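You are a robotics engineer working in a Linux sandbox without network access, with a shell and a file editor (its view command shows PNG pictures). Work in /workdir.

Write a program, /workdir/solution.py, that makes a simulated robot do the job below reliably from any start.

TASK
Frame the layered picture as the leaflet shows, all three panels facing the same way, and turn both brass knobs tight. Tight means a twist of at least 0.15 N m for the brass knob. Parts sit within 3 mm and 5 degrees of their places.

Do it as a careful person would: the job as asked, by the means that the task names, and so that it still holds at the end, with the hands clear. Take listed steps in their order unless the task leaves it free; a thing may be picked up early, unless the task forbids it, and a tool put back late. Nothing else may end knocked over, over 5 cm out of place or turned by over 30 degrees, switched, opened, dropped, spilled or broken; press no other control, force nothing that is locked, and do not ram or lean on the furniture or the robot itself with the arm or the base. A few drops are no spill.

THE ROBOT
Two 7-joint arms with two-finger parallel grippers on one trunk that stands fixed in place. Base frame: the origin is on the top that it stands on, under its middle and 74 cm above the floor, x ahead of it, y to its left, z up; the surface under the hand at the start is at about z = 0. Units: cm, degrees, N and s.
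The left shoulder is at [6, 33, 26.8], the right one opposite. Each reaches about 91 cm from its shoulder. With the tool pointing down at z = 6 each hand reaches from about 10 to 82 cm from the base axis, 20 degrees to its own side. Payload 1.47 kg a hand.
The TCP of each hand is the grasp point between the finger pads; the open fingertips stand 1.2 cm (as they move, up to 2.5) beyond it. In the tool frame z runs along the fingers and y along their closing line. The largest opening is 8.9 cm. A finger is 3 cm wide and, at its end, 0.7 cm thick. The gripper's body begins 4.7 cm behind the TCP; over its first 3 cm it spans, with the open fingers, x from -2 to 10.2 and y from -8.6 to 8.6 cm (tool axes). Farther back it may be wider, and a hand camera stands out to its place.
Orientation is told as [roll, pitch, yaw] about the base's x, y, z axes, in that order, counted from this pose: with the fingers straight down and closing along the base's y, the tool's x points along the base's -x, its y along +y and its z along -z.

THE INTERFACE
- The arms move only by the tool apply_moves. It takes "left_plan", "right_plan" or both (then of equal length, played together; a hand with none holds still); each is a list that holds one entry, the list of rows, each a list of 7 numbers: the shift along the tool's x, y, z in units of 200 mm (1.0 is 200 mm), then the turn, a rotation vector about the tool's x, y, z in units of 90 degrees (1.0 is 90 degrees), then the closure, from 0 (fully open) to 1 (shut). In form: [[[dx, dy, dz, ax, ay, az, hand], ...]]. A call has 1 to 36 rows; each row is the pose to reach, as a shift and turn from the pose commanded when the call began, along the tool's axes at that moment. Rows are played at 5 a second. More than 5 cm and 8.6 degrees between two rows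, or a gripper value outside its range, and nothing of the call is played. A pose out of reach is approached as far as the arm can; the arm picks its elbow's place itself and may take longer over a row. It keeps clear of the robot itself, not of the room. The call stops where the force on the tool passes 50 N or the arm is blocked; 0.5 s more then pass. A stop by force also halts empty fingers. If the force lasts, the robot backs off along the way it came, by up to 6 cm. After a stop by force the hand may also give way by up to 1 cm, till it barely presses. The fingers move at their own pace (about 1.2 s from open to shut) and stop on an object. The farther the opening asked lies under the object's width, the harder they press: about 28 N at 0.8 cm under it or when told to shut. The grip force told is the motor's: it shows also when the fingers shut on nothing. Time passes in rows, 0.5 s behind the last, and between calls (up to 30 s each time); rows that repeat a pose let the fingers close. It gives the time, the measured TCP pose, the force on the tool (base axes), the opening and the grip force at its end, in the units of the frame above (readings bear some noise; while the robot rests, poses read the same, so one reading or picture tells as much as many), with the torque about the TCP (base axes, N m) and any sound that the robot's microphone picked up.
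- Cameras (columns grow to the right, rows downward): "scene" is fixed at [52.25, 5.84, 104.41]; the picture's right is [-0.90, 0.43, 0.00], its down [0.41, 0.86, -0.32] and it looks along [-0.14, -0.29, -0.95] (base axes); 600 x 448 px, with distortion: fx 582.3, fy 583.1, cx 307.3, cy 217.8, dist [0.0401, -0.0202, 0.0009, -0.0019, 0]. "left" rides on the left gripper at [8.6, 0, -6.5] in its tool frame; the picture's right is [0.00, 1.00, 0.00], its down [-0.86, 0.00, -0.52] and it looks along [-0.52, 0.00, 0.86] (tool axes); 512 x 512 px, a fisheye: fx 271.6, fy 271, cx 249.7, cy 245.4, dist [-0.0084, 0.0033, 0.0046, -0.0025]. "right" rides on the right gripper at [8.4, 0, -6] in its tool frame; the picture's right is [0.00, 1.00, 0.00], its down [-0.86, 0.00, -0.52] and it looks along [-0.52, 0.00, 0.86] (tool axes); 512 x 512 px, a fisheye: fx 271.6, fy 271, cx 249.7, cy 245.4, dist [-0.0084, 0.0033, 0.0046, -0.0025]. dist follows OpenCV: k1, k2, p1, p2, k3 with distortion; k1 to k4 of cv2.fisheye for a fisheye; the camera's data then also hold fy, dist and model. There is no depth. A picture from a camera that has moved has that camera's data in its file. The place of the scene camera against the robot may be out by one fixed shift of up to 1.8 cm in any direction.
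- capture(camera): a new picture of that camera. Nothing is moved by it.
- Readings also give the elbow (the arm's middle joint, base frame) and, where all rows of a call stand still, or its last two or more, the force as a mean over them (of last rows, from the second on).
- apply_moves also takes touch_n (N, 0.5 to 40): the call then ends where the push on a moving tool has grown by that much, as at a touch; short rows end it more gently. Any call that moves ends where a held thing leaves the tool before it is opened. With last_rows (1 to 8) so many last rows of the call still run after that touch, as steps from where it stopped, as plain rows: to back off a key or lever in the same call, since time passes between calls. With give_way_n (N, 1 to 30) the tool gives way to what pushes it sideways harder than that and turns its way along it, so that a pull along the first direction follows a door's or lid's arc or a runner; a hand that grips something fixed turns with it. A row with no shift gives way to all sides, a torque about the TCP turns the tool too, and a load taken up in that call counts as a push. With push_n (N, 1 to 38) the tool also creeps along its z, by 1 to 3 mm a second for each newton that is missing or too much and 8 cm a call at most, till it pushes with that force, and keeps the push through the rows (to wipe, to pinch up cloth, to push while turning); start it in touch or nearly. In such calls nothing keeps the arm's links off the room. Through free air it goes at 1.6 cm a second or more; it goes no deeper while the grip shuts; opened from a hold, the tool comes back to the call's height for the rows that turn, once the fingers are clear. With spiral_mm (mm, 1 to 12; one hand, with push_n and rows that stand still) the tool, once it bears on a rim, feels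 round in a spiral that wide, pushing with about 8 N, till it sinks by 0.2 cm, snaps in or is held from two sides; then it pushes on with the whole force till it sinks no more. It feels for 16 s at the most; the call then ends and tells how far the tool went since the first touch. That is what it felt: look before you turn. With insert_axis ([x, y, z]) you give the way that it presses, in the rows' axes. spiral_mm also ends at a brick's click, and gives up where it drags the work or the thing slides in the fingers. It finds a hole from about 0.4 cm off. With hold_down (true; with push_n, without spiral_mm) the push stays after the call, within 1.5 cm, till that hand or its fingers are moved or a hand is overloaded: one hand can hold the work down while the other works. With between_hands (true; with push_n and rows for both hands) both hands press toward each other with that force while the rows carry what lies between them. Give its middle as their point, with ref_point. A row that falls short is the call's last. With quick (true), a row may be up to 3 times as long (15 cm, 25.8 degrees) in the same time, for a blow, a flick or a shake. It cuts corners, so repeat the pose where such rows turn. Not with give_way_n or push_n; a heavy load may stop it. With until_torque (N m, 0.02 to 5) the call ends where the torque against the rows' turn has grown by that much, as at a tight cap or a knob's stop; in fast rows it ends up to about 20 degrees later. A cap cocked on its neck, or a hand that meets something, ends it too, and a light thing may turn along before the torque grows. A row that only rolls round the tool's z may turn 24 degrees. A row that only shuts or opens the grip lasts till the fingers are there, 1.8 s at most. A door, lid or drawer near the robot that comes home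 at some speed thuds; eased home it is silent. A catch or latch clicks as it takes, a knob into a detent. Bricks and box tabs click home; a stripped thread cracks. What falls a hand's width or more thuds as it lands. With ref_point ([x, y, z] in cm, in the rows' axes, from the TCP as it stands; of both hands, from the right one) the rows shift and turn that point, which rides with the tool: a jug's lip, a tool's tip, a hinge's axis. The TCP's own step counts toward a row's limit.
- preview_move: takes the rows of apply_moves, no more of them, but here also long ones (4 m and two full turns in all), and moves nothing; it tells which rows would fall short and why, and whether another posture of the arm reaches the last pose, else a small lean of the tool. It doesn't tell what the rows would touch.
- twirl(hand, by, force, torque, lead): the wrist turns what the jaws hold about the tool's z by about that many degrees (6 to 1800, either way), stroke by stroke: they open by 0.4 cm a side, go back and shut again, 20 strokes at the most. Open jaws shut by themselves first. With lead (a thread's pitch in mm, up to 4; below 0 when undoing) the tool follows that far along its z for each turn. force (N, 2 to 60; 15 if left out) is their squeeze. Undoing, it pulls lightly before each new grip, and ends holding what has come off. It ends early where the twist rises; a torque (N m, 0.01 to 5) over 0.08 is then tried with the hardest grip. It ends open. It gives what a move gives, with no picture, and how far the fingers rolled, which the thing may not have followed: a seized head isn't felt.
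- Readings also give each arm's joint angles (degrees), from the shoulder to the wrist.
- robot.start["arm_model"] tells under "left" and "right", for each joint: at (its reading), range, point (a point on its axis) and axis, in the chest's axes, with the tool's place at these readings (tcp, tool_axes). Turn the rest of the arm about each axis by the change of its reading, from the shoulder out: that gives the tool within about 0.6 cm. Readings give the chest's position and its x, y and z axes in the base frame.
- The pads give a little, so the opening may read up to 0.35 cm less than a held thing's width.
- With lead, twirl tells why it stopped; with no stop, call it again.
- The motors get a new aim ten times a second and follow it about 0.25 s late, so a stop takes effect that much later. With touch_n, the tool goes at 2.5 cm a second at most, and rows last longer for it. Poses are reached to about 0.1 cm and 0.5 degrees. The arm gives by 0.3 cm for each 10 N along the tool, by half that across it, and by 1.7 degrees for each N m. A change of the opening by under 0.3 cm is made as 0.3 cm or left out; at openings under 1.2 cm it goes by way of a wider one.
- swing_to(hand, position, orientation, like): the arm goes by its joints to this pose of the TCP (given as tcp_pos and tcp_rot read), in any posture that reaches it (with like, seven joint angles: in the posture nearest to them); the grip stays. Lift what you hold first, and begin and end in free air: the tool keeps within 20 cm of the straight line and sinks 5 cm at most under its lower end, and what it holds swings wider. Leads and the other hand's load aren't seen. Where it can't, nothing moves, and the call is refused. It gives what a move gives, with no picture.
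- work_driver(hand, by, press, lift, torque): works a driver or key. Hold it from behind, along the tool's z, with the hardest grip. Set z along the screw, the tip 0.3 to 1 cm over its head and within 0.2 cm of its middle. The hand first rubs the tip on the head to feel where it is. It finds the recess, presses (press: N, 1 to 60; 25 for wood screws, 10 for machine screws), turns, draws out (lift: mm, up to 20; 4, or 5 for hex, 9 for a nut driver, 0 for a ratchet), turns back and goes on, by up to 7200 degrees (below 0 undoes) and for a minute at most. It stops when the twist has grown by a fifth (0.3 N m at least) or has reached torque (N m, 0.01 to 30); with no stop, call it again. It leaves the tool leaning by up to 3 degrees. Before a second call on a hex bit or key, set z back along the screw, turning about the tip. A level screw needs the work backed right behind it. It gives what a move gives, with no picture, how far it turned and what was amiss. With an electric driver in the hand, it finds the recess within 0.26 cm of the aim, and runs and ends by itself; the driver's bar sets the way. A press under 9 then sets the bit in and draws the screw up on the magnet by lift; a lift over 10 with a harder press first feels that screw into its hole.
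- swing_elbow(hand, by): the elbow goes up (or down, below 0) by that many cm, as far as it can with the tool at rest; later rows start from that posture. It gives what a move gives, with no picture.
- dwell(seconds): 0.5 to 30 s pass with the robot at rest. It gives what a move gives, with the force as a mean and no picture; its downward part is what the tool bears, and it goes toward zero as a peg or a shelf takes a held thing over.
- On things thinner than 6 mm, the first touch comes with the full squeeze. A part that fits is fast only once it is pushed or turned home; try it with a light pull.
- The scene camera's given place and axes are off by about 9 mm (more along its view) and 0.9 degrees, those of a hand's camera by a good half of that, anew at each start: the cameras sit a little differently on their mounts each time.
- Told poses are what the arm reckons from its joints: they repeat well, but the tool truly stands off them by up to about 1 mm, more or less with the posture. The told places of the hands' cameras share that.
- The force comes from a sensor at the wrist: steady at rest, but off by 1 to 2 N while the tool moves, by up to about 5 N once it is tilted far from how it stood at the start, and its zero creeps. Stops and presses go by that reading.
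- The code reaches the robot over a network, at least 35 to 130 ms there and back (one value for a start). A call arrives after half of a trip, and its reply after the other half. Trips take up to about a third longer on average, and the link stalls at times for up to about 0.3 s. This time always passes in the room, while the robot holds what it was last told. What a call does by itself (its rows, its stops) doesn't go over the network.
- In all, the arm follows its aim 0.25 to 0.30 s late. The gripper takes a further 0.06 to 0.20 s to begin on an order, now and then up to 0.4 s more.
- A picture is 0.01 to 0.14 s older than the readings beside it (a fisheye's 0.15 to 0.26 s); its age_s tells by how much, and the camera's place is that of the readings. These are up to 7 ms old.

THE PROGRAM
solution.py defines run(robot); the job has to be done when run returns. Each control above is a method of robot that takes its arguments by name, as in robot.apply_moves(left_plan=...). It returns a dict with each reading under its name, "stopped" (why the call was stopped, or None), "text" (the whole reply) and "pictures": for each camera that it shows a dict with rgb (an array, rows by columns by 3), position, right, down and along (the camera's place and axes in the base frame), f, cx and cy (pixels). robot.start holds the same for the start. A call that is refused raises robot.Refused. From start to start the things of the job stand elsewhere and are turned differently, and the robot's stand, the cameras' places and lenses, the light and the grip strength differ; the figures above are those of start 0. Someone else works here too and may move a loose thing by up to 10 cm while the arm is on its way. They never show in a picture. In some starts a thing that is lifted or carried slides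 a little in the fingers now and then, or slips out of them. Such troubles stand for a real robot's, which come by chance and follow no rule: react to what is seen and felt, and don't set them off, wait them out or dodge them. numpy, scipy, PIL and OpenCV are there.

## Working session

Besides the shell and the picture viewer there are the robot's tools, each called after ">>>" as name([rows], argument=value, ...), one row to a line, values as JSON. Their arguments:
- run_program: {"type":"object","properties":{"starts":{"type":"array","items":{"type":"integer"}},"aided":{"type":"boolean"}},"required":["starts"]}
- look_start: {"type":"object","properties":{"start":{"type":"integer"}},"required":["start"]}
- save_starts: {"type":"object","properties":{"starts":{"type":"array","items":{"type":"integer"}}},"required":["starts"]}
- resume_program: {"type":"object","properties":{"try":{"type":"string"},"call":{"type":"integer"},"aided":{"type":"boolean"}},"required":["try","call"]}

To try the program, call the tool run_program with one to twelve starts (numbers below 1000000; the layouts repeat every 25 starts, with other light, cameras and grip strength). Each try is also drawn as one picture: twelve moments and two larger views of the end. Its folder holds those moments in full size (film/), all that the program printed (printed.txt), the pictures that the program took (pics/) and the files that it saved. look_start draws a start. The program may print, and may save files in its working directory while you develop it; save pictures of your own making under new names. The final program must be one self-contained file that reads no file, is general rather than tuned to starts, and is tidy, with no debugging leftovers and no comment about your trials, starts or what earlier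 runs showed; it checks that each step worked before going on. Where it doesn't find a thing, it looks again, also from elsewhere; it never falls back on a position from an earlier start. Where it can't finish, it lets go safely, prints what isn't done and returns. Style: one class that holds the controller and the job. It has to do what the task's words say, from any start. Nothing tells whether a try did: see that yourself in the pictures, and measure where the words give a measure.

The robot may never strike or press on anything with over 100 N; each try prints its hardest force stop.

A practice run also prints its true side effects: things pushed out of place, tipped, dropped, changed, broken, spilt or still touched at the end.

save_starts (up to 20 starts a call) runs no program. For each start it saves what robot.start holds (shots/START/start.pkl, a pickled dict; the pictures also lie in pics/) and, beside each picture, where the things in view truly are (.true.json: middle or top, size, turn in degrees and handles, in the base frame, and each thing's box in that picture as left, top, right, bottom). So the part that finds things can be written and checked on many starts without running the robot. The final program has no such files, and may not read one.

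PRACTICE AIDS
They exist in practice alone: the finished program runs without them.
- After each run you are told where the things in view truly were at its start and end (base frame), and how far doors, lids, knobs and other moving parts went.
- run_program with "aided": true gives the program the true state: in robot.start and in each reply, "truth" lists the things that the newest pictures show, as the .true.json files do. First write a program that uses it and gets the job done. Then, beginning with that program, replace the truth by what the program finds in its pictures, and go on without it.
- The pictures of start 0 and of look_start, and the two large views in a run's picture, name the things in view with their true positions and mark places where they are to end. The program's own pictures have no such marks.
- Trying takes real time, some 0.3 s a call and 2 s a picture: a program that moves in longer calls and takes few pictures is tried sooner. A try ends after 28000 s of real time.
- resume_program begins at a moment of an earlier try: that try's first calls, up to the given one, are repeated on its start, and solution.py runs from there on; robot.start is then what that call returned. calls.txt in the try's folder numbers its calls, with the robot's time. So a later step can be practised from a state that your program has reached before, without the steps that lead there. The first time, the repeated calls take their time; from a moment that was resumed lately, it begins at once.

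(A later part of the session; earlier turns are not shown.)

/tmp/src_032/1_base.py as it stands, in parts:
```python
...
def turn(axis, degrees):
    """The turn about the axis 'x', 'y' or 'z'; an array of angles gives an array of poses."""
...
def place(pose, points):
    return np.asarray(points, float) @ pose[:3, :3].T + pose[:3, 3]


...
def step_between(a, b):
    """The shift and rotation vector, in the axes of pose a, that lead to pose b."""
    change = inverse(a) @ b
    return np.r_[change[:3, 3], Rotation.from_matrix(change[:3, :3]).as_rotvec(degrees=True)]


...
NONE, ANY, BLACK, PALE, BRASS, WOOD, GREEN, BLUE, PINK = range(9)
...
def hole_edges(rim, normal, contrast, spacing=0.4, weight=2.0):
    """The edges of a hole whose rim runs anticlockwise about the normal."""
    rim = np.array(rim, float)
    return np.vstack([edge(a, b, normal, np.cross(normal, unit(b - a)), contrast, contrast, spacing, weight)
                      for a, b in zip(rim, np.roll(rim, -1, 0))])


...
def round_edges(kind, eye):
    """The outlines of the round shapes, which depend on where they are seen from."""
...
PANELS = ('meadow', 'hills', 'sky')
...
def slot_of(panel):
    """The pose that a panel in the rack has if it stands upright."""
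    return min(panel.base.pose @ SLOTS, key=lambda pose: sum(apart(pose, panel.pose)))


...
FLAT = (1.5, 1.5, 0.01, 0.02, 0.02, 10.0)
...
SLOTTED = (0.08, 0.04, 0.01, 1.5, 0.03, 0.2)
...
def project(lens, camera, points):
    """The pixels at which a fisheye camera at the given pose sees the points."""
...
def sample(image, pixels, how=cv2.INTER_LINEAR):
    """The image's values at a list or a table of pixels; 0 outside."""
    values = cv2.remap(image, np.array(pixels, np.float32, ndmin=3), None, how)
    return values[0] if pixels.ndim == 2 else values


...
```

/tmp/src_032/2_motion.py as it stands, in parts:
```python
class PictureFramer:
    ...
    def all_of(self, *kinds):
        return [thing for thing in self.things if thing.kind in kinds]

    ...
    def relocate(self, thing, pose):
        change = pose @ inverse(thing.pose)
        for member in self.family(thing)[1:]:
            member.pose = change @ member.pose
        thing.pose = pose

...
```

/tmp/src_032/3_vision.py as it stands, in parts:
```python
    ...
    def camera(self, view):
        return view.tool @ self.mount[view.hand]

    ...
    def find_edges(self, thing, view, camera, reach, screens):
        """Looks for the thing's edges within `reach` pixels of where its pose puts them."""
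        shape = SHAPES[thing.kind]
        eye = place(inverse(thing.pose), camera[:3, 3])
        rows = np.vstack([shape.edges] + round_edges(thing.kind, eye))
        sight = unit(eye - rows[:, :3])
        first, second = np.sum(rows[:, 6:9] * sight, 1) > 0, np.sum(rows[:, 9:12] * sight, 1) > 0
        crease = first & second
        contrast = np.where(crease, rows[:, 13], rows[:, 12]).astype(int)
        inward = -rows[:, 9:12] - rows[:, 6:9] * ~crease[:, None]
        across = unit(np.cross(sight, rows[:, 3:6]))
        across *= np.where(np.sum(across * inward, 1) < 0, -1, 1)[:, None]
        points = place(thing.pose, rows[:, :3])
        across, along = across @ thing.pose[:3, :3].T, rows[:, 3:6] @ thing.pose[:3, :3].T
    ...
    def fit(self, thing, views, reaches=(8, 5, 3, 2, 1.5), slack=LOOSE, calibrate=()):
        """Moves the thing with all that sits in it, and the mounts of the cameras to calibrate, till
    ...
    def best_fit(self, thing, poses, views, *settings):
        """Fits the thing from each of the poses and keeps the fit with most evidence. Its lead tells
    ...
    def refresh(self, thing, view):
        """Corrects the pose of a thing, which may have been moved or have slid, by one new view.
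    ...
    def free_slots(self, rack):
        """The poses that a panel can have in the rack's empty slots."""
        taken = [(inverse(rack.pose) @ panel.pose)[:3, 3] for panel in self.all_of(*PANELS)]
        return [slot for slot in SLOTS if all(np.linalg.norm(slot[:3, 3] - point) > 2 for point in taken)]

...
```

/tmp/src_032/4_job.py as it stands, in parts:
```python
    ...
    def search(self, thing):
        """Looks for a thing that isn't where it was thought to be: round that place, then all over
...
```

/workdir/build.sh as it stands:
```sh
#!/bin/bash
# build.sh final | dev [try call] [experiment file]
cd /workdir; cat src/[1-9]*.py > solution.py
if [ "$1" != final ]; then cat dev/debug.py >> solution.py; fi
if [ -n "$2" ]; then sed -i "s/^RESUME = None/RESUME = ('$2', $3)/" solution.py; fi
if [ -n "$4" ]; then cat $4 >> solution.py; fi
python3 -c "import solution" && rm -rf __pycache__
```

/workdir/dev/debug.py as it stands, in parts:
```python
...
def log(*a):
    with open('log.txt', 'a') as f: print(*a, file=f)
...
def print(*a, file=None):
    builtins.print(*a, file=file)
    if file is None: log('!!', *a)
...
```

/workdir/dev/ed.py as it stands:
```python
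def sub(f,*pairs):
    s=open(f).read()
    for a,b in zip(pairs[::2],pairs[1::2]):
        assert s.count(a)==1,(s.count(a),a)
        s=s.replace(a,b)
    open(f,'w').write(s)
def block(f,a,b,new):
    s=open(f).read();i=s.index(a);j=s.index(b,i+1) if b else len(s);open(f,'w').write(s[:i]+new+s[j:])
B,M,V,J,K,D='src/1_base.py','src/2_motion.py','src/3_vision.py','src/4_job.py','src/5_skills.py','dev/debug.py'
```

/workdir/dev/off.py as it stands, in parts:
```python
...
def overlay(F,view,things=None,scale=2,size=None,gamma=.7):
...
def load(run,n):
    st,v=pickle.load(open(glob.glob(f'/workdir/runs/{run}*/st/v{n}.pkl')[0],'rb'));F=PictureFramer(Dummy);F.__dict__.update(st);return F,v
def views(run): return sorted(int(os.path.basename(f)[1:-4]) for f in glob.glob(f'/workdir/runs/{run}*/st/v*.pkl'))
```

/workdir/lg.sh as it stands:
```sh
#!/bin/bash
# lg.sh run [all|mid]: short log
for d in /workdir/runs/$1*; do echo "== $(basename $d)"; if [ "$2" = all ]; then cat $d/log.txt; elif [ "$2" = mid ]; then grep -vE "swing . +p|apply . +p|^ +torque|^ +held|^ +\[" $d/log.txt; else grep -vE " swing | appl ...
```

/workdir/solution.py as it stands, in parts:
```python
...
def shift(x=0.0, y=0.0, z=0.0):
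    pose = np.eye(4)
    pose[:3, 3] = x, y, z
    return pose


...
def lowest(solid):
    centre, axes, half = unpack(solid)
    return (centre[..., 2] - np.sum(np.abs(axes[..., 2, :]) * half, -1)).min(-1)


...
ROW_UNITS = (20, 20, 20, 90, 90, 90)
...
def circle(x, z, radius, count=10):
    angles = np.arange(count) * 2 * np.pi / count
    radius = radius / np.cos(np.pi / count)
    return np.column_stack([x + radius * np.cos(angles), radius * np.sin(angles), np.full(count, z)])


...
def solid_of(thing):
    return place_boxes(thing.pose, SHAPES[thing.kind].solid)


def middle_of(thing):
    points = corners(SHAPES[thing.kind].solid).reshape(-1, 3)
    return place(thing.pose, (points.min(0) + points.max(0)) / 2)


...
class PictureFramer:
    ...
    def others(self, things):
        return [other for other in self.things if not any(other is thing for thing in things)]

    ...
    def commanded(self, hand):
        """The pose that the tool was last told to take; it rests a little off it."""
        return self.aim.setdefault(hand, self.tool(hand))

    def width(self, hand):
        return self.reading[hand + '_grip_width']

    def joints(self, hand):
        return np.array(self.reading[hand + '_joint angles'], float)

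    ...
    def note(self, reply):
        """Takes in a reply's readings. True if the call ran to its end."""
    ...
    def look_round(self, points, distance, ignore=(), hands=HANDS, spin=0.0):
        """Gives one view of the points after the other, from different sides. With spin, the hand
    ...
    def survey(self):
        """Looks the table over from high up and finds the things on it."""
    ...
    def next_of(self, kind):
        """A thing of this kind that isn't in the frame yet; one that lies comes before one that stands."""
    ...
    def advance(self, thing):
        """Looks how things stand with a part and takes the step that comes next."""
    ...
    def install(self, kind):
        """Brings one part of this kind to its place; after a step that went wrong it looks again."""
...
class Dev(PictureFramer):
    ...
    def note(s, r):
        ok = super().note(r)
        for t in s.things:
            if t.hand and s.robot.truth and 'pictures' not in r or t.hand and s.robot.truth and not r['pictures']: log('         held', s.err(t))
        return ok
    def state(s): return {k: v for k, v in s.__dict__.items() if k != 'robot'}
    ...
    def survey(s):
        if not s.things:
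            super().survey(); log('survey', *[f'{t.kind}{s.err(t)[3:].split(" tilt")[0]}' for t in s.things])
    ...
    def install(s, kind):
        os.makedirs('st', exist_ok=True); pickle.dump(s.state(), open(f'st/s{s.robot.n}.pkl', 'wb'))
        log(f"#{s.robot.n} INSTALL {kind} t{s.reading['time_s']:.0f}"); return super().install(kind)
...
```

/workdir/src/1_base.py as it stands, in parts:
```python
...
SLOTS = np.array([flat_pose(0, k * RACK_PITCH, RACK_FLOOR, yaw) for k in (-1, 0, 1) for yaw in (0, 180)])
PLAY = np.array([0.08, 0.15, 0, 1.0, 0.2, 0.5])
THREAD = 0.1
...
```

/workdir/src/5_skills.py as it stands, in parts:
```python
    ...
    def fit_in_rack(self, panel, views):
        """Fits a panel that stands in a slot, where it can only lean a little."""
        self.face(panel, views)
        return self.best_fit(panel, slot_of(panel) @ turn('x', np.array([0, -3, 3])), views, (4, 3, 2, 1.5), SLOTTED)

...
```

```bash
cd /workdir && ./lg.sh 033_start506 all | awk '/#49 pick/,/#114 ref/' | cut -c1-200| head -90
```

```text
 #49 pick post right cost5.2 lean45 [144. 17. 28. 162. 136. -52. 5.] grasp [-1.81 0 8.01] [.71 0 -.71]
 #50 t92 apply r p[-.17 -15.31 13.81] F[-.1 -.4 .1] w6.0 
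 #51 t97 swing r p[9.84 -14.88 20.74] F[-.4 -.4 0] w6.0 
 #52 t100 swing r p[7.2 11.71 45.38] F[-.1 0 .4] w6.0 
 #53 t101 swing r p[16.86 -9.88 13.06] F[.1 .3 -.2] w6.0 
 #54 t103 swing r p[3.12 -17.83 17.96] F[.1 -.2 0] w6.0 
 #55 t104 apply r p[3.09 -17.77 13.35] F[-.2 .1 .4] w6.0 right hand out of reach, approached as far as the arm can=row 2 (row 2: the arm would meet the robot's body; short by 2.1 cm and .0 degrees)
 #56 t106 apply r p[3.12 -17.88 18.38] F[.2 .1 0] w6.0 
 #56 swing_to REFUSED it found no way there; nothing moved [144. 17. 28. 162. 136. -52. 5.] [3. -18. 8.]
 #57 t107 swing r p[2.72 -16.78 13.6] F[.1 .2 0] w6.0 
 #57 swing_to REFUSED it found no way there; nothing moved [144. 17. 28. 162. 136. -52. 5.] [3. -18. 8.]
 #58 t108 swing r p[2.83 -16.94 10.9] F[.1 .2 0] w6.0 
 #58 swing_to REFUSED it found no way there; nothing moved [144. 17. 28. 162. 136. -52. 5.] [3. -18. 8.]
 #59 t110 apply r p[2.75 -17. 20.84] F[-.2 .4 -.2] w6.0 
 #59 swing_to REFUSED it found no way there; nothing moved [144. 17. 28. 162. 136. -52. 5.] [3. -18. 8.]
 #60 t111 swing r p[2.19 -16.13 14.73] F[-.1 -.1 .1] w6.0 
 #60 swing_to REFUSED it found no way there; nothing moved [144. 17. 28. 162. 136. -52. 5.] [3. -18. 8.]
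 #61 t112 swing r p[2.45 -16.6 11.33] F[-.3 -.1 .3] w6.0 
 #61 swing_to REFUSED it found no way there; nothing moved [144. 17. 28. 162. 136. -52. 5.] [3. -18. 8.]
 #62 t114 apply r p[2.4 -16.65 26.31] F[.2 -.1 -.1] w6.0 
 #62 swing_to REFUSED it found no way there; nothing moved [138. 3. 30 161. 144. -58. -11.] [3. -18. 13.]
 #63 t115 swing r p[1.86 -16.28 19.56] F[.1 0 .3] w6.0 
 #63 swing_to REFUSED it found no way there; nothing moved [138. 3. 30 161. 144. -58. -11.] [3. -18. 13.]
 #64 t116 swing r p[2.24 -16.8 16.15] F[.1 .2 -.2] w6.0 
 #64 swing_to REFUSED it found no way there; nothing moved [138. 3. 30 161. 144. -58. -11.] [3. -18. 13.]
 #65 t118 apply r p[2.27 -16.8 31.16] F[.2 .1 .1] w6.0 
 #66 t119 swing r p[3.11 -17.81 32.96] F[.5 -.1 0] w6.0 
 #67 t122 apply r p[3.14 -17.81 13.42] F[0 .1 .3] w6.0 right hand out of reach, approached as far as the arm can=row 7 (row 7: the arm would meet the robot's body; short by 2.3 cm and .0 degrees)
!! Trying again: no free way was found for the right arm.
 #67 swing_to REFUSED it found no way there; nothing moved [85. -1. 47. 170 131. -71. 4.] [19. -18. 20]
 #67 swing_to REFUSED it found no way there; nothing moved [86. 4. 65. 166. 136. -67. -1.] [11. -16. 17.]
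 #67 swing_to REFUSED it found no way there; nothing moved [86. 6. 74. 164. 138. -66. -3.] [7. -16. 15.]
 #67 swing_to REFUSED it found no way there; nothing moved [85. -1. 47. 170 131. -71. 4.] [19. -18. 20]
 #67 swing_to REFUSED it found no way there; nothing moved [86. 4. 65. 166. 136. -67. -1.] [11. -16. 17.]
 #67 swing_to REFUSED it found no way there; nothing moved [86. 6. 74. 164. 138. -66. -3.] [7. -16. 15.]
 #67 swing_to REFUSED it found no way there; nothing moved [85. -1. 47. 170 131. -71. 4.] [19. -18. 20]
 #67 swing_to REFUSED it found no way there; nothing moved [86. 4. 65. 166. 136. -67. -1.] [11. -16. 17.]
 #67 swing_to REFUSED it found no way there; nothing moved [86. 6. 74. 164. 138. -66. -3.] [7. -16. 15.]
 #67 swing_to REFUSED it found no way there; nothing moved [85. -1. 47. 170 131. -71. 4.] [19. -18. 20]
 #67 swing_to REFUSED it found no way there; nothing moved [86. 4. 65. 166. 136. -67. -1.] [11. -16. 17.]
 #67 swing_to REFUSED it found no way there; nothing moved [86. 6. 74. 164. 138. -66. -3.] [7. -16. 15.]
 #67 swing_to REFUSED it found no way there; nothing moved [85. -1. 47. 170 131. -71. 4.] [19. -18. 20]
 #67 swing_to REFUSED it found no way there; nothing moved [86. 4. 65. 166. 136. -67. -1.] [11. -16. 17.]
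 #67 swing_to REFUSED it found no way there; nothing moved [86. 6. 74. 164. 138. -66. -3.] [7. -16. 15.]
!! Trying again: no free way was found for the right arm.
!! Trying again: no free way was found for the right arm.
 #68 t154 swing r p[23.64 -4.63 17.29] F[-.4 .3 .3] w6.0 
 #69 t155 swing r p[14.46 12.32 25.31] F[-.4 .1 0] w6.0 
 #70 t157 swing r p[16.45 5.99 30.27] F[-.3 -.3 .1] w6.0 
 #71 t158 swing r p[14.03 -3.92 23.98] F[-.4 0 .1] w6.0 
 #72 t160 swing r p[17.44 -10.71 13.34] F[-.5 .5 .1] w6.0 
 #75 t162 swing r p[10.68 -14.3 14.38] F[-.4 -.1 -.1] w6.0 
 #76 t163 swing r p[1.89 -13.4 23.47] F[-.1 -.3 -.4] w6.0 
 #77 t164 swing r p[-.53 -14.56 24.43] F[.2 .3 .2] w6.0 
 #78 t166 apply r p[-.48 -14.57 14.45] F[.1 -.1 0] w6.0 
 #80 examine post m0.85 lead18.4 [7.75 -14.99 1.04] err[-.05 .01 .04] tilt 89.9/90
 #80 pick post right cost8.2 lean45 [140 17. 31. 162. 135. -53. 5.] grasp [-1.81 0 8.01] [.71 0 -.71]
 #81 t182 swing r p[-33.34 -9.25 20.71] F[-.1 -.4 .5] w6.0 
 #82 t184 swing r p[-38.72 -4.81 24.85] F[-.6 -.5 .1] w6.0 
 #82 swing_to REFUSED it found no way there; nothing moved [134. 3. 34. 161. 144. -59. -12.] [3. -18. 13.]
 #83 t185 swing r p[-21.12 -6.22 11.84] F[-.4 -.2 -.1] w6.0 
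 #84 t186 swing r p[-8.54 -11.06 9.79] F[-.2 -.3 .5] w6.0 
 #84 swing_to REFUSED it found no way there; nothing moved [134. 3. 34. 161. 144. -59. -12.] [3. -18. 13.]
 #85 t188 swing r p[-2.35 -14.28 10.71] F[-.2 -.1 .3] w6.0 
 #85 swing_to REFUSED it found no way there; nothing moved [134. 3. 34. 161. 144. -59. -12.] [3. -18. 13.]
 #86 t189 apply r p[-2.33 -14.31 15.64] F[.1 -.1 .5] w6.0 
 #86 swing_to REFUSED it found no way there; nothing moved [140 17. 31. 162. 135. -53. 5.] [3. -18. 8.]
 #87 t190 swing r p[0 -16.07 11.25] F[-.2 .1 0] w6.0 
 #87 swing_to REFUSED it found no way there; nothing moved [140 17. 31. 162. 135. -53. 5.] [3. -18. 8.]
 #88 t191 swing r p[1.4 -17.09 9.41] F[-.1 .3 .3] w6.0 
 #88 swing_to REFUSED it found no way there; nothing moved [140 17. 31. 162. 135. -53. 5.] [3. -18. 8.]
 #89 t194 apply r p[1.46 -17.05 19.38] F[-.4 -.2 .1] w6.0 
 #89 swing_to REFUSED it found no way there; nothing moved [140 17. 31. 162. 135. -53. 5.] [3. -18. 8.]
 #90 t195 swing r p[1.73 -16.58 13.68] F[-.1 0 .3] w6.0 
 #90 swing_to REFUSED it found no way there; nothing moved [140 17. 31. 162. 135. -53. 5.] [3. -18. 8.]
 #91 t196 swing r p[2.13 -17.09 10.69] F[0 0 .4] w6.0 
 #91 swing_to REFUSED it found no way there; nothing moved [140 17. 31. 162. 135. -53. 5.] [3. -18. 8.]
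 #92 t197 swing r p[2.49 -17.47 9.28] F[-.3 -.2 .2] w6.0 
 #92 swing_to REFUSED it found no way there; nothing moved [140 17. 31. 162. 135. -53. 5.] [3. -18. 8.]
 #93 t199 apply r p[2.49 -17.44 24.36] F[0 .2 .4] w6.0 
 #93 swing_to REFUSED it found no way there; nothing moved [140 17. 31. 162. 135. -53. 5.] [3. -18. 8.]
 #94 t200 swing r p[1.68 -15.86 16.34] F[-.3 -.1 .5] w6.0 
 #94 swing_to REFUSED it found no way there; nothing moved [140 17. 31. 162. 135. -53. 5.] [3. -18. 8.]
 #95 t201 swing r p[1.93 -16.46 12.02] F[-.3 -.3 -.1] w6.0 
 #95 swing_to REFUSED it found no way there; nothing moved [140 17. 31. 162. 135. -53. 5.] [3. -18. 8.]
 #96 t203 apply r p[1.91 -16.49 17.03] F[.1 .2 .6] w6.0 
 #97 t204 swing r p[3.08 -17.73 33.02] F[-.2 .2 .3] w6.0 
 #98 t207 apply r p[3.06 -17.77 13.21] F[-.5 -.1 .3] w6.0 right hand out of reach, approached as far as the arm can=row 7 (row 7: the arm would meet the robot's body; short by 2.1 cm and .0 degrees)
!! Trying again: no free way was found for the right arm.
 #99 t212 apply r p[3.13 -17.86 38.28] F[.1 -.1 .3] w6.0 
```

```bash
cd /workdir && for d in runs/0{24,27,33}_*; do n=$(grep -c "slipped out" $d/log.txt); m=$(grep -c "has slid" $d/log.txt); echo -n "$(basename $d):$n/$m "; done; echo; python3 - <<'E'
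import glob,re
for f in sorted(glob.glob('/workdir/runs/0*/log.txt')):
    L=open(f).read().split('\n')
    for i,l in enumerate(L):
        if 'left the tool' in l:
            j=max([k for k in range(i) if ' pick ' in L[k]] or [0])
            t=[re.search(r' t(\d+) ',x) for x in L[j:i] if "'touch_n': 15" in x]
            print(f.split('/')[-2],re.sub(r' +',' ',re.sub(r'\[[^\]]*\] grasp','grasp',L[j]))[:90],'| lift t',t[0].group(1) if t else '?','|',re.sub(r' +',' ',l)[:80])
E
```

```text
024_start301:0/0 024_start306:0/4 024_start309:0/0 024_start311:0/0 024_start318:0/0 024_start320:1/4 024_start321:0/2 024_start323:0/0 027_start323:0/0 027_start400:1/1 027_start402:1/1 027_start403:0/5 027_start404:0/0 027_start405:0/0 027_start407:0/0 027_start408:0/0 027_start410:1/0 027_start413:2/0 027_start414:0/0 027_start415:0/1 033_start500:0/0 033_start501:0/0 033_start503:0/0 033_start506:3/1 033_start510:0/0 033_start512:2/3 033_start516:0/0 033_start517:0/1 033_start519:0/1 033_start521:0/0 033_start522:0/0 033_start524:0/1 
015_start7  #350 pick knob right cost0.4 lean0 grasp [-0. 0. 1.65] [ 0. 0. -1.] | lift t ? |  #360 t579 swing r p[ 48.48 -19.1 23.97] F[ 0.1 -0.8 0.4] w0.0 STOP stopped (rig
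017_start2  #198 pick knob right cost1.1 lean15 grasp [-0.27 0. 1.86] [ 0.26 0. -0.97] | lift t ? |  #207 t278 apply r p[ 66.66 -71.77 10.31] F[-0.3 0.2 -0.4] w0.0 STOP stopped in 
024_start320  #104 pick post right cost0.4 lean15 grasp [ 0.41 0. 11.3 ] [-0.26 0. -0.97] | lift t 160 |  #115 t163 swing r p[11.94 -6.99 18.91] F[-0.2 -0.3 -0.2] w2.28 UNLIKE [ 20. -26
027_start400  #135 pick meadow right cost3.2 lean8 grasp [ 3.75 -0. 4.24] [-0. 0. -1.] | lift t 204 |  #146 t206 apply r p[ 57.62 -33.58 13.99] F[-0.5 -0.1 0. ] w0.0 STOP stopped in 
027_start402  #391 pick knob right cost2.2 lean15 grasp [0.62 0. 1.82] [-0.26 0. -0.97] | lift t 786 |  #399 t788 apply r p[ 66.8 -70.63 10.09] F[0.6 0. 0.1] w0.0 STOP stopped in row 
027_start410  #48 pick post right cost2.0 lean19 grasp [2.14 0. 6.52] [-0.97 0. -0.26] | lift t 85 |  #58 t88 apply r p[ 63.08 -51.31 14.76] F[-0.1 -0.3 -0.3] w3.55 STOP stopped in 
027_start410  #48 pick post right cost2.0 lean19 grasp [2.14 0. 6.52] [-0.97 0. -0.26] | lift t 85 | !! Trying again: the right arm was stopped: stopped in row 2 (right hand): the h
027_start413  #331 pick knob right cost2.2 lean15 grasp [0.62 0. 1.82] [-0.26 0. -0.97] | lift t 568 |  #345 t574 apply r p[ 48.53 -13.99 4.83] F[-0.3 -0.5 -0.8] w0.0 STOP stopped in 
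027_start413  #399 pick knob right cost0.6 lean0 grasp [-0. 0. 1.6] [ 0. 0. -1.] | lift t 675 |  #407 t677 apply r p[ 49.11 -14.29 9.48] F[-0.4 0. -0.8] w0.0 STOP stopped in ro
033_start506  #546 pick knob right cost1.4 lean1 grasp [-1.75 0. 0.3 ] [1. 0. 0.] | lift t 980 |  #554 t982 apply r {'touch_n': 10} p[33.75 -6.89 6.55] F[-0.5 -0.5 -1.1] w0.0 ST
033_start506  #580 pick knob right cost1.2 lean12 grasp [-1.91 0. -0.68] [0.87 0. 0.5 ] | lift t 1042 |  #591 t1049 swing r p[38.74 -5.5 35.74] F[ 2.5 -2.8 -5.1] w0.0 UNLIKE [19. 50. 2
033_start506  #616 pick knob right cost1.0 lean0 grasp [2.1 0. 0.3] [-1. 0. -0.] | lift t 1127 |  #626 t1129 apply r {'touch_n': 10} p[29.62 17.43 7.02] F[-0.5 -0.2 0. ] w0.0 ST
033_start512  #107 pick post right cost2.4 lean15 grasp [ 2.14 -0. 11.02] [-0.97 0. -0.26] | lift t 199 |  #116 t201 apply r {'touch_n': 10} p[ 61.84 -33.19 6.92] F[ 0. -0.3 0.1] w2.64 S
033_start512  #402 pick knob right cost0.6 lean0 grasp [-0. 0. 1.6] [ 0. 0. -1.] | lift t 713 |  #412 t718 swing r p[ 55.82 -64.32 13.77] F[ 1.2 -0.6 1.9] w0.0 UNLIKE [-17. -10
```

```bash
cd /workdir && cat show.py mont.py; cat > t9.py <<'E'
exec(open('dev/off.py').read())
vs=[n for n in views('033_start510') if 233<n<=249]+[n for n in views('033_start510') if 341<n<=347]
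print(vs)
F,_=load('033_start510',233)
ims=[]
for n in vs:
    _,v=load('033_start510',n); ims.append(overlay(F,v,F.all_of('rack'),1.25))
cv2.imwrite('v/a.png',np.vstack([np.hstack(ims[:3]),np.hstack(ims[3:6])]))
E
python3 t9.py
```

```text
exec(open('dev/off.py').read())
# show.py run kind scale n...
run,kind,scale=sys.argv[1:4];out=[];ns=[int(a) for a in sys.argv[4:]] or views(run)
for n in ns:
    F,v=load(run,n);th=F.all_of(*kind.split(','))
    th.sort(key=lambda t:np.linalg.norm(middle_of(t)-v.tool[:3,3]))
    out.append(overlay(F,v,th or None,float(scale),(460,400) if th else None))
mont(out,'v/a.png',3 if th or float(scale)<1.1 else 2,1,[str(n) for n in ns])
import sys, cv2, numpy as np
def mont(files,out,cols=3,scale=1.0,labels=None):
    ims=[cv2.imread(f) if isinstance(f,str) else f for f in files]
    ims=[cv2.resize(i,None,fx=scale,fy=scale,interpolation=cv2.INTER_CUBIC if scale>1 else cv2.INTER_AREA) for i in ims]
    h=max(i.shape[0] for i in ims); w=max(i.shape[1] for i in ims)
    rows=(len(ims)+cols-1)//cols
    M=np.zeros((rows*h,cols*w,3),np.uint8)
    for k,i in enumerate(ims):
        r,c=divmod(k,cols); M[r*h:r*h+i.shape[0],c*w:c*w+i.shape[1]]=i
        lab=labels[k] if labels else (files[k][-28:] if isinstance(files[k],str) else str(k))
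        cv2.putText(M,lab,(c*w+3,r*h+12),cv2.FONT_HERSHEY_SIMPLEX,0.4,(0,255,255),1)
    cv2.imwrite(out,M)
if __name__=='__main__':
    mont(sys.argv[4:],sys.argv[1],int(sys.argv[2]),float(sys.argv[3]))
[236, 241, 246, 249, 344, 347]
```

View /workdir/v/a.png

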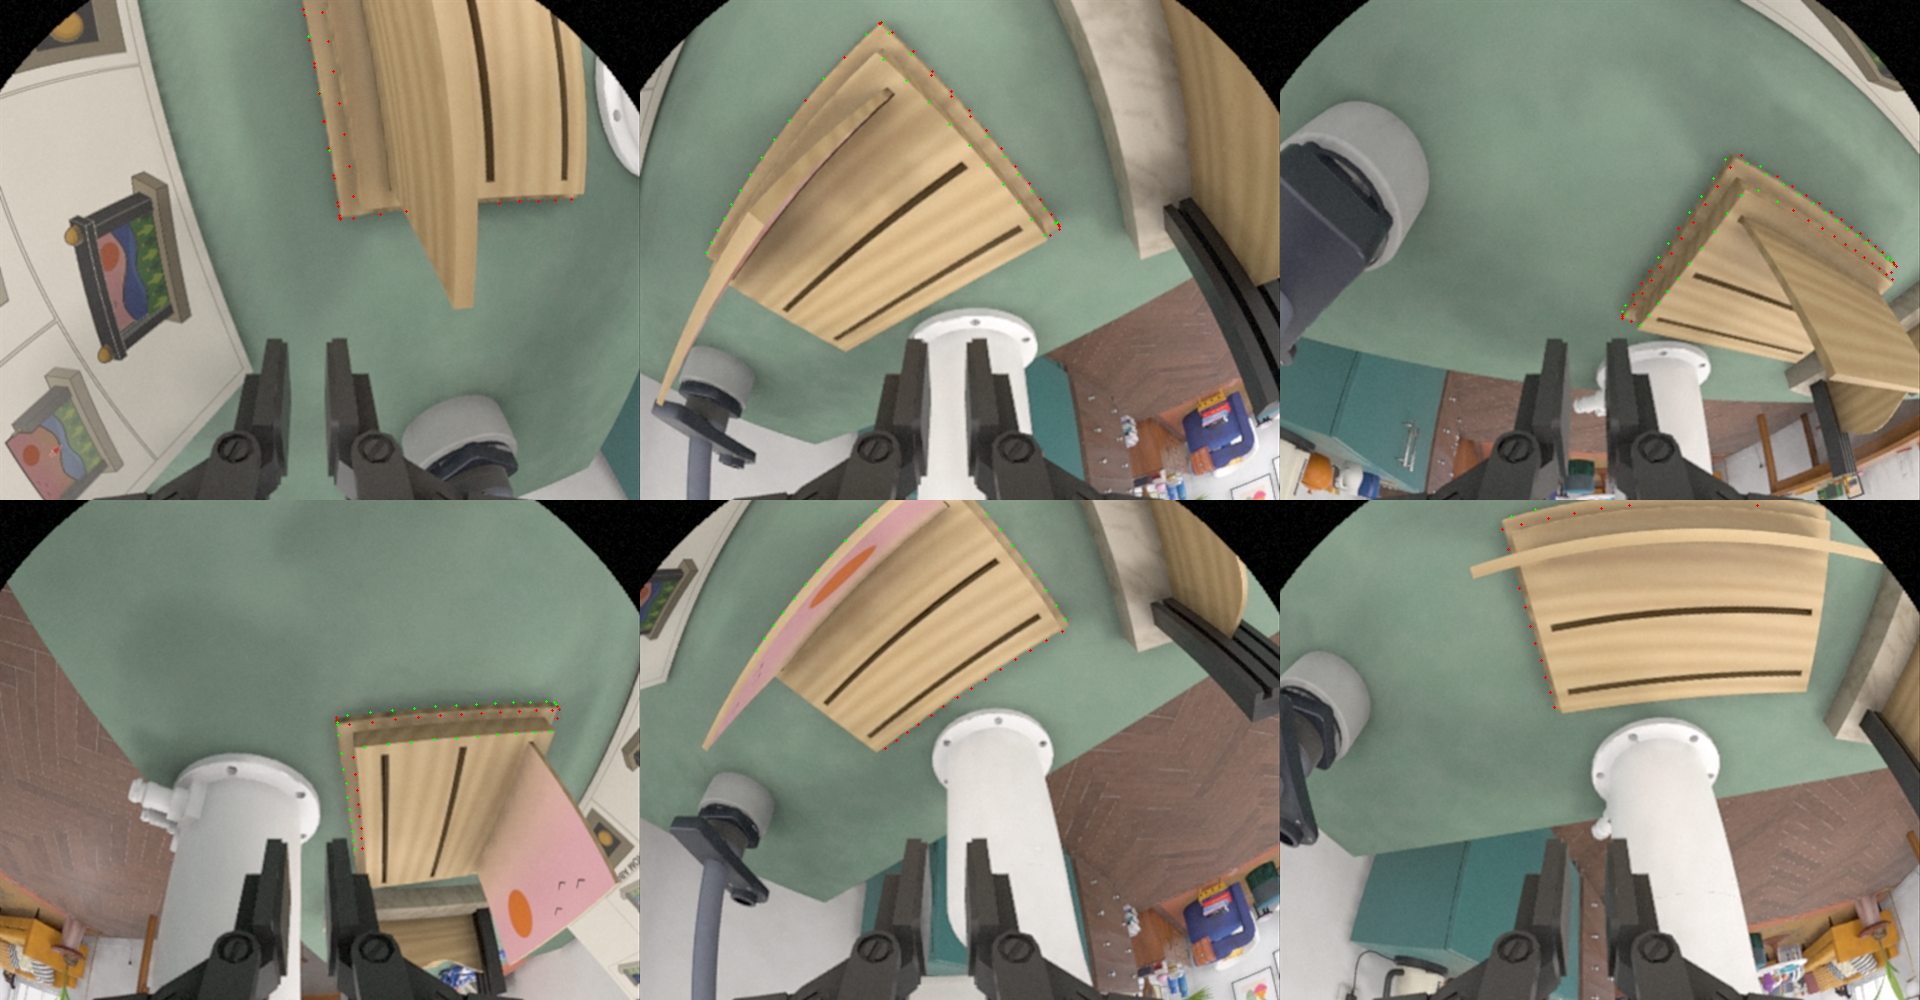

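```bash
cd /workdir && python3 - <<'E'
import json,glob
for u in json.load(open(glob.glob('shots/0/pics/*scene.true.json')[0])):
    if isinstance(u,dict) and ('panel' in u['name'] or 'post' in u['name']): print(u)
E
cat > t9.py <<'E'
exec(open('dev/off.py').read())
F,_=load('033_start510',233)
V=[load('033_start510',n)[1] for n in (236,241,246,249,344,347)]
r=F.all_of('rack')[0]; sky=F.all_of('sky')[0]
for lean in range(-8,9,2):
    sky.pose=slot_of(sky)@turn('x',lean); f=F.fit(sky,V,(4,3,2,1.5),SLOTTED); print(lean,round(f.match,2),step_between(slot_of(sky),sky.pose))
F.best_fit(sky,slot_of(sky)@turn('x',np.arange(-8,9,2)),V,(4,3,2,1.5),SLOTTED)
print(F.fit(r,V,slack=FLAT).match)
ims=[]
for v in V[1:]:
    xs,ys=np.meshgrid(np.arange(-12,12,.02),np.arange(-9,9,.02))
    P=place(r.pose,np.dstack([xs,ys,xs*0+2.4]));im=sample(v.lens['rgb'],project(v.lens,F.camera(v),P)).astype(float).mean(2)**2.2
    def cross(p,t):
        m=(p.min()+np.percentile(p,80))/2;k=np.nonzero(p<m)[0];return t[k[[0,-1]]]
    for y0 in (0,-5.25):
        j=int((y0+9)/.02);print(y0,cross(im[j-45:j+45,500:700].mean(1),ys[j-45:j+45,0]-y0),cross(im[j-6:j+6,110:-110].max(0)*1.,xs[0,110:-110]) , end=' ')
        p=im[j-6:j+6,110:-110].mean(0);k=np.nonzero(p<(p[:8].mean()+p.min())/2)[0];print(xs[0,110:-110][k[[0,-1]]])
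E
python3 t9.py
```

```text
-8 0.11 [ 0.02 -0.04  0.   -8.34 -0.01 -0.07]
-6 0.54 [ 0.02 -0.04  0.   -5.21 -0.02 -0.01]
-4 0.59 [ 0.02 -0.08  0.01 -5.36 -0.01 -0.06]
-2 0.13 [-0.05  0.02  0.01 -1.93 -0.   -0.16]
0 0.08 [-0.02  0.03  0.   -0.11  0.    0.05]
2 0.06 [0.02 0.02 0.   1.77 0.   0.03]
4 0.07 [0.   0.02 0.   4.27 0.   0.03]
6 0.06 [ 0.04  0.01 -0.    5.38  0.01 -0.17]
8 0.07 [-0.02  0.02  0.    8.45 -0.01  0.04]
0.533382791518801
0 [-0.3   0.28] [-9.06  3.5 ] [-9.18  9.14]
-5.25 [0.23 0.87] [-9.18 -2.88] [-9.2   9.16]
0 [-0.9   0.36] [-2.56  9.14] [-2.7   9.14]
-5.25 [-0.35  0.35] [-2.94  9.12] [-9.28  9.2 ]
0 [-0.22  0.36] [-2.96  9.08] [-9.06  9.22]
-5.25 [-0.09  0.87] [8.88 9.12] [-3.36  9.22]
0 [-0.24  0.3 ] [-7.52  8.88] [-9.18  9.18]
-5.25 [-0.91  0.87] [-9.8  -9.54] Traceback (most recent call last):
  File "/workdir/t9.py", line 17, in <module>
    p=im[j-6:j+6,110:-110].mean(0);k=np.nonzero(p<(p[:8].mean()+p.min())/2)[0];print(xs[0,110:-110][k[[0,-1]]])
                                                                                                    ~^^^^^^^^
IndexError: index 0 is out of bounds for axis 0 with size 0
```

```bash
cd /workdir && head -c 900 $(ls shots/0/pics/*scene*.true.json); echo; python3 - <<'E'
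exec(open('/workdir/dev/ed.py').read())
sub(K,"slot_of(panel) @ turn('x', np.array([0, -3, 3]))","slot_of(panel) @ turn('x', np.arange(-8, 9, 2))")
sub(B,"""PLAY = np""","""SLOT_RIM = [(9.2, 0.3, 1.4), (-9.2, 0.3, 1.4), (-9.2, -0.3, 1.4), (9.2, -0.3, 1.4)]
PLAY = np""")
sub(V,"""        rows = np.vstack([shape.edges] + round_edges(thing.kind, eye))
""","""        slots = self.free_slots(thing)[::2] if thing.kind == 'rack' and self.all_of(*PANELS) else []
        rows = np.vstack([shape.edges, *round_edges(thing.kind, eye),
                          *(hole_edges(place(slot, SLOT_RIM), Z, PALE, 1, 0.7) for slot in slots)])
""")
E
cat > t9.py <<'E'
exec(open('dev/off.py').read())
import re
for run in ['033_start510','033_start506','033_start503','033_start521']:
    L=open(glob.glob(f'runs/{run}/log.txt')[0]).read()
    for n,err in re.findall(r'#(\d+) refresh rack.*?err(\[.*?\])',L):
        F,v=load(run,int(n));r=F.all_of('rack')[0];p=r.pose
        fs=F.free_slots;F.free_slots=lambda r:[];F.refresh(r,v);a=r.pose;m0=F.fit(r,[v],(2,),(1e-4,)*6).match
        F.free_slots=fs;F.relocate(r,p);F.refresh(r,v);m1=F.fit(r,[v],(2,),(1e-4,)*6).match
        print(run,n,err,(r.pose-a)[:3,3],step_between(a,r.pose)[5].round(2),round(m0,2),round(m1,2))
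E
python3 t9.py
```

```text
{"time_s": 0.0, "things": [{"name": "picture plinth", "centre": [35.4, -14.7, 1.4], "size": [25.0, 8.5, 2.8], "yaw": -124.0, "tilt": 0, "foot_top_z": [0.0, 2.8], "box": [313, 199, 372, 293]}, {"name": "frame post", "centre": [15.5, 3.6, 9.4], "size": [2.0, 4.6, 16.6], "yaw": 129.0, "tilt": 0, "foot_top_z": [1.1, 17.7], "box": [481, 282, 527, 326]}, {"name": "frame post", "centre": [12.0, -13.9, 8.3], "size": [2.0, 4.6, 16.6], "yaw": 135.0, "tilt": 0, "foot_top_z": [0.0, 16.6], "box": [447, 181, 483, 233]}, {"name": "frame rail", "centre": [27.0, 7.3, 1.6], "size": [22.6, 4.6, 1.6], "yaw": 125.0, "tilt": 0, "foot_top_z": [0.8, 2.4], "box": [433, 344, 512, 410]}, {"name": "meadow panel", "centre": [59.0, -37.1, 3.7], "size": [18.1, 0.4, 5.4], "yaw": 115.0, "tilt": 0, "foot_top_z": [1.0, 6.4], "box": [125, 176, 207, 247]}, {"name": "hills panel", "centre": [63.8, -34.9, 5.4], "size": [18.1,
033_start510 131 [ 0.05 -0.01 -0.01] [-0. -0. -0.] 0.0 0.71 0.71
033_start510 148 [ 0.05 -0.04  0.01] [-0.  0.  0.] -0.0 0.7 0.7
033_start510 196 [0.06 0.02 0.02] [-0. -0. -0.] 0.0 0.5 0.54
033_start510 428 [0.38 0.32 0.  ] [-0.  0. -0.] -0.0 0.5 0.38
033_start506 219 [ 0.    0.05 -0.  ] [ 0.  0. -0.] 0.0 0.69 0.69
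033_start506 263 [-0.04  0.03  0.01] [ 0.01  0.   -0.  ] 0.0 0.67 0.69
033_start506 334 [0.01 0.02 0.  ] [-0.01 -0.01 -0.01] -0.03 0.65 0.72
033_start503 125 [ 0.05  0.01 -0.01] [ 0.  0. -0.] 0.0 0.67 0.67
033_start503 171 [0.04 0.04 0.01] [-0.01 -0.01 -0.  ] 0.01 0.58 0.6
033_start503 211 [0.06 0.01 0.  ] [-0.01 -0.01  0.01] -0.01 0.61 0.66
033_start521 157 [0.05 0.07 0.02] [-0.  0. -0.] -0.0 0.66 0.66
033_start521 199 [-0.05 -0.04  0.05] [ 0.01  0.01 -0.  ] 0.02 0.58 0.6
033_start521 233 [-0.12 -0.06  0.04] [0.05 0.03 0.01] 0.02 0.53 0.56
```

```bash
cd /workdir && cat > dev/sab.py <<'E'

# ---- dev: lets go of parts on purpose, to practise the recovery
SAB = dict(kinds=PANELS, p=1.0, t=(0.5, 7.0))
Plain = Dev
class Dev(Plain):
    due = None
    def pick(s, t, w):
        if not hasattr(s, 'rng'): s.rng = np.random.default_rng(int(s.robot.start['pictures']['scene']['rgb'].sum()) if s.robot.start.get('pictures') else 1)
        s.victim = t if t.kind in SAB['kinds'] and not getattr(t, 'dropped', False) and s.rng.random() < SAB['p'] else None
        t.dropped = True; s.due = None
        return super().pick(t, w)
    def drop(s, hand):
        t, s.victim = s.victim, None
        s.robot.apply_moves(**{hand + '_plan': [[[0] * 6 + [float(1 - (s.width(hand) + .5) / 8.9)]] * 3]})
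        log(f' #{s.robot.n} DROP {t.kind} from', middle_of(t))
        if t.kind in PANELS or t.kind == 'knob' or lowest(solid_of(t)) > 5:
            r = s.robot.apply_moves(**{hand + '_plan': [[[0] * 6 + [1]]]})
        else:
            up = (step_between(s.commanded(hand), shift(z=5) @ s.commanded(hand)) / ROW_UNITS)
            s.robot.apply_moves(**{hand + '_plan': [[(up * k / 4).tolist() + [float(1 - (s.width(hand) + .5) / 8.9)] for k in (1, 2, 3, 4)]]})
            r = s.robot.apply_moves(**{hand + '_plan': [[[0] * 6 + [1]]]})
        s.note({**r, 'stopped': 'the held thing left the tool'})
    def armed(s, hand):
        if getattr(s, 'victim', None) is None or s.victim.hand != hand: return False
        if s.due is None: s.due = s.rng.uniform(*SAB['t']) + 1.7
        return True
    def play(s, hand, path, **o):
        if s.armed(hand):
            k = max(int(s.due / .2), 1); s.due -= .2 * len(path) + .5
            if k <= len(path): super().play(hand, path[:k], **o); s.drop(hand)
        return super().play(hand, path, **o)
    def swing(s, hand, joints):
        if s.armed(hand):
            f = max(s.due / 2.5, .1); s.due -= 3
            if f < 1:
                t, s.victim = s.victim, None; super().swing(hand, s.joints(hand) + f * (joints - s.joints(hand))); s.victim = t; s.drop(hand)
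        return super().swing(hand, joints)
E
cat > dev/w1.py <<'E'
def whole(F):
    F.survey(); F.install('post'); F.install('post')
    for kind in PANELS:
        t = F.next_of(kind)
        try: F.advance(t)
        except RuntimeError as e:
            log('!!', e)
            if 'slipped' not in str(e): return
        views = list(itertools.islice(F.look_round(middle_of(t) * (1, 1, 0) + circle(0, 2, 10), 32), 4))
        tr = [u for u in F.robot.truth if kind in u['name']]
        log('TRUTH', F.robot.n, tr and {k: tr[0][k] for k in ('name', 'centre', 'yaw', 'tilt', 'foot_top_z')})
        pickle.dump((F.state(), t, views, F.robot.truth), open(f'st/d_{kind}.pkl', 'wb'))
        F.things = F.others([t])
E
python3 - <<'E'
exec(open('/workdir/dev/ed.py').read())
sub(D,"        F.run()\n","        whole(F) if 'whole' in globals() else F.run()\n")
E
./build.sh dev; cat dev/sab.py dev/w1.py >> solution.py; python3 -c "import solution"; rm -rf __pycache__
```

```text
(no output)
```

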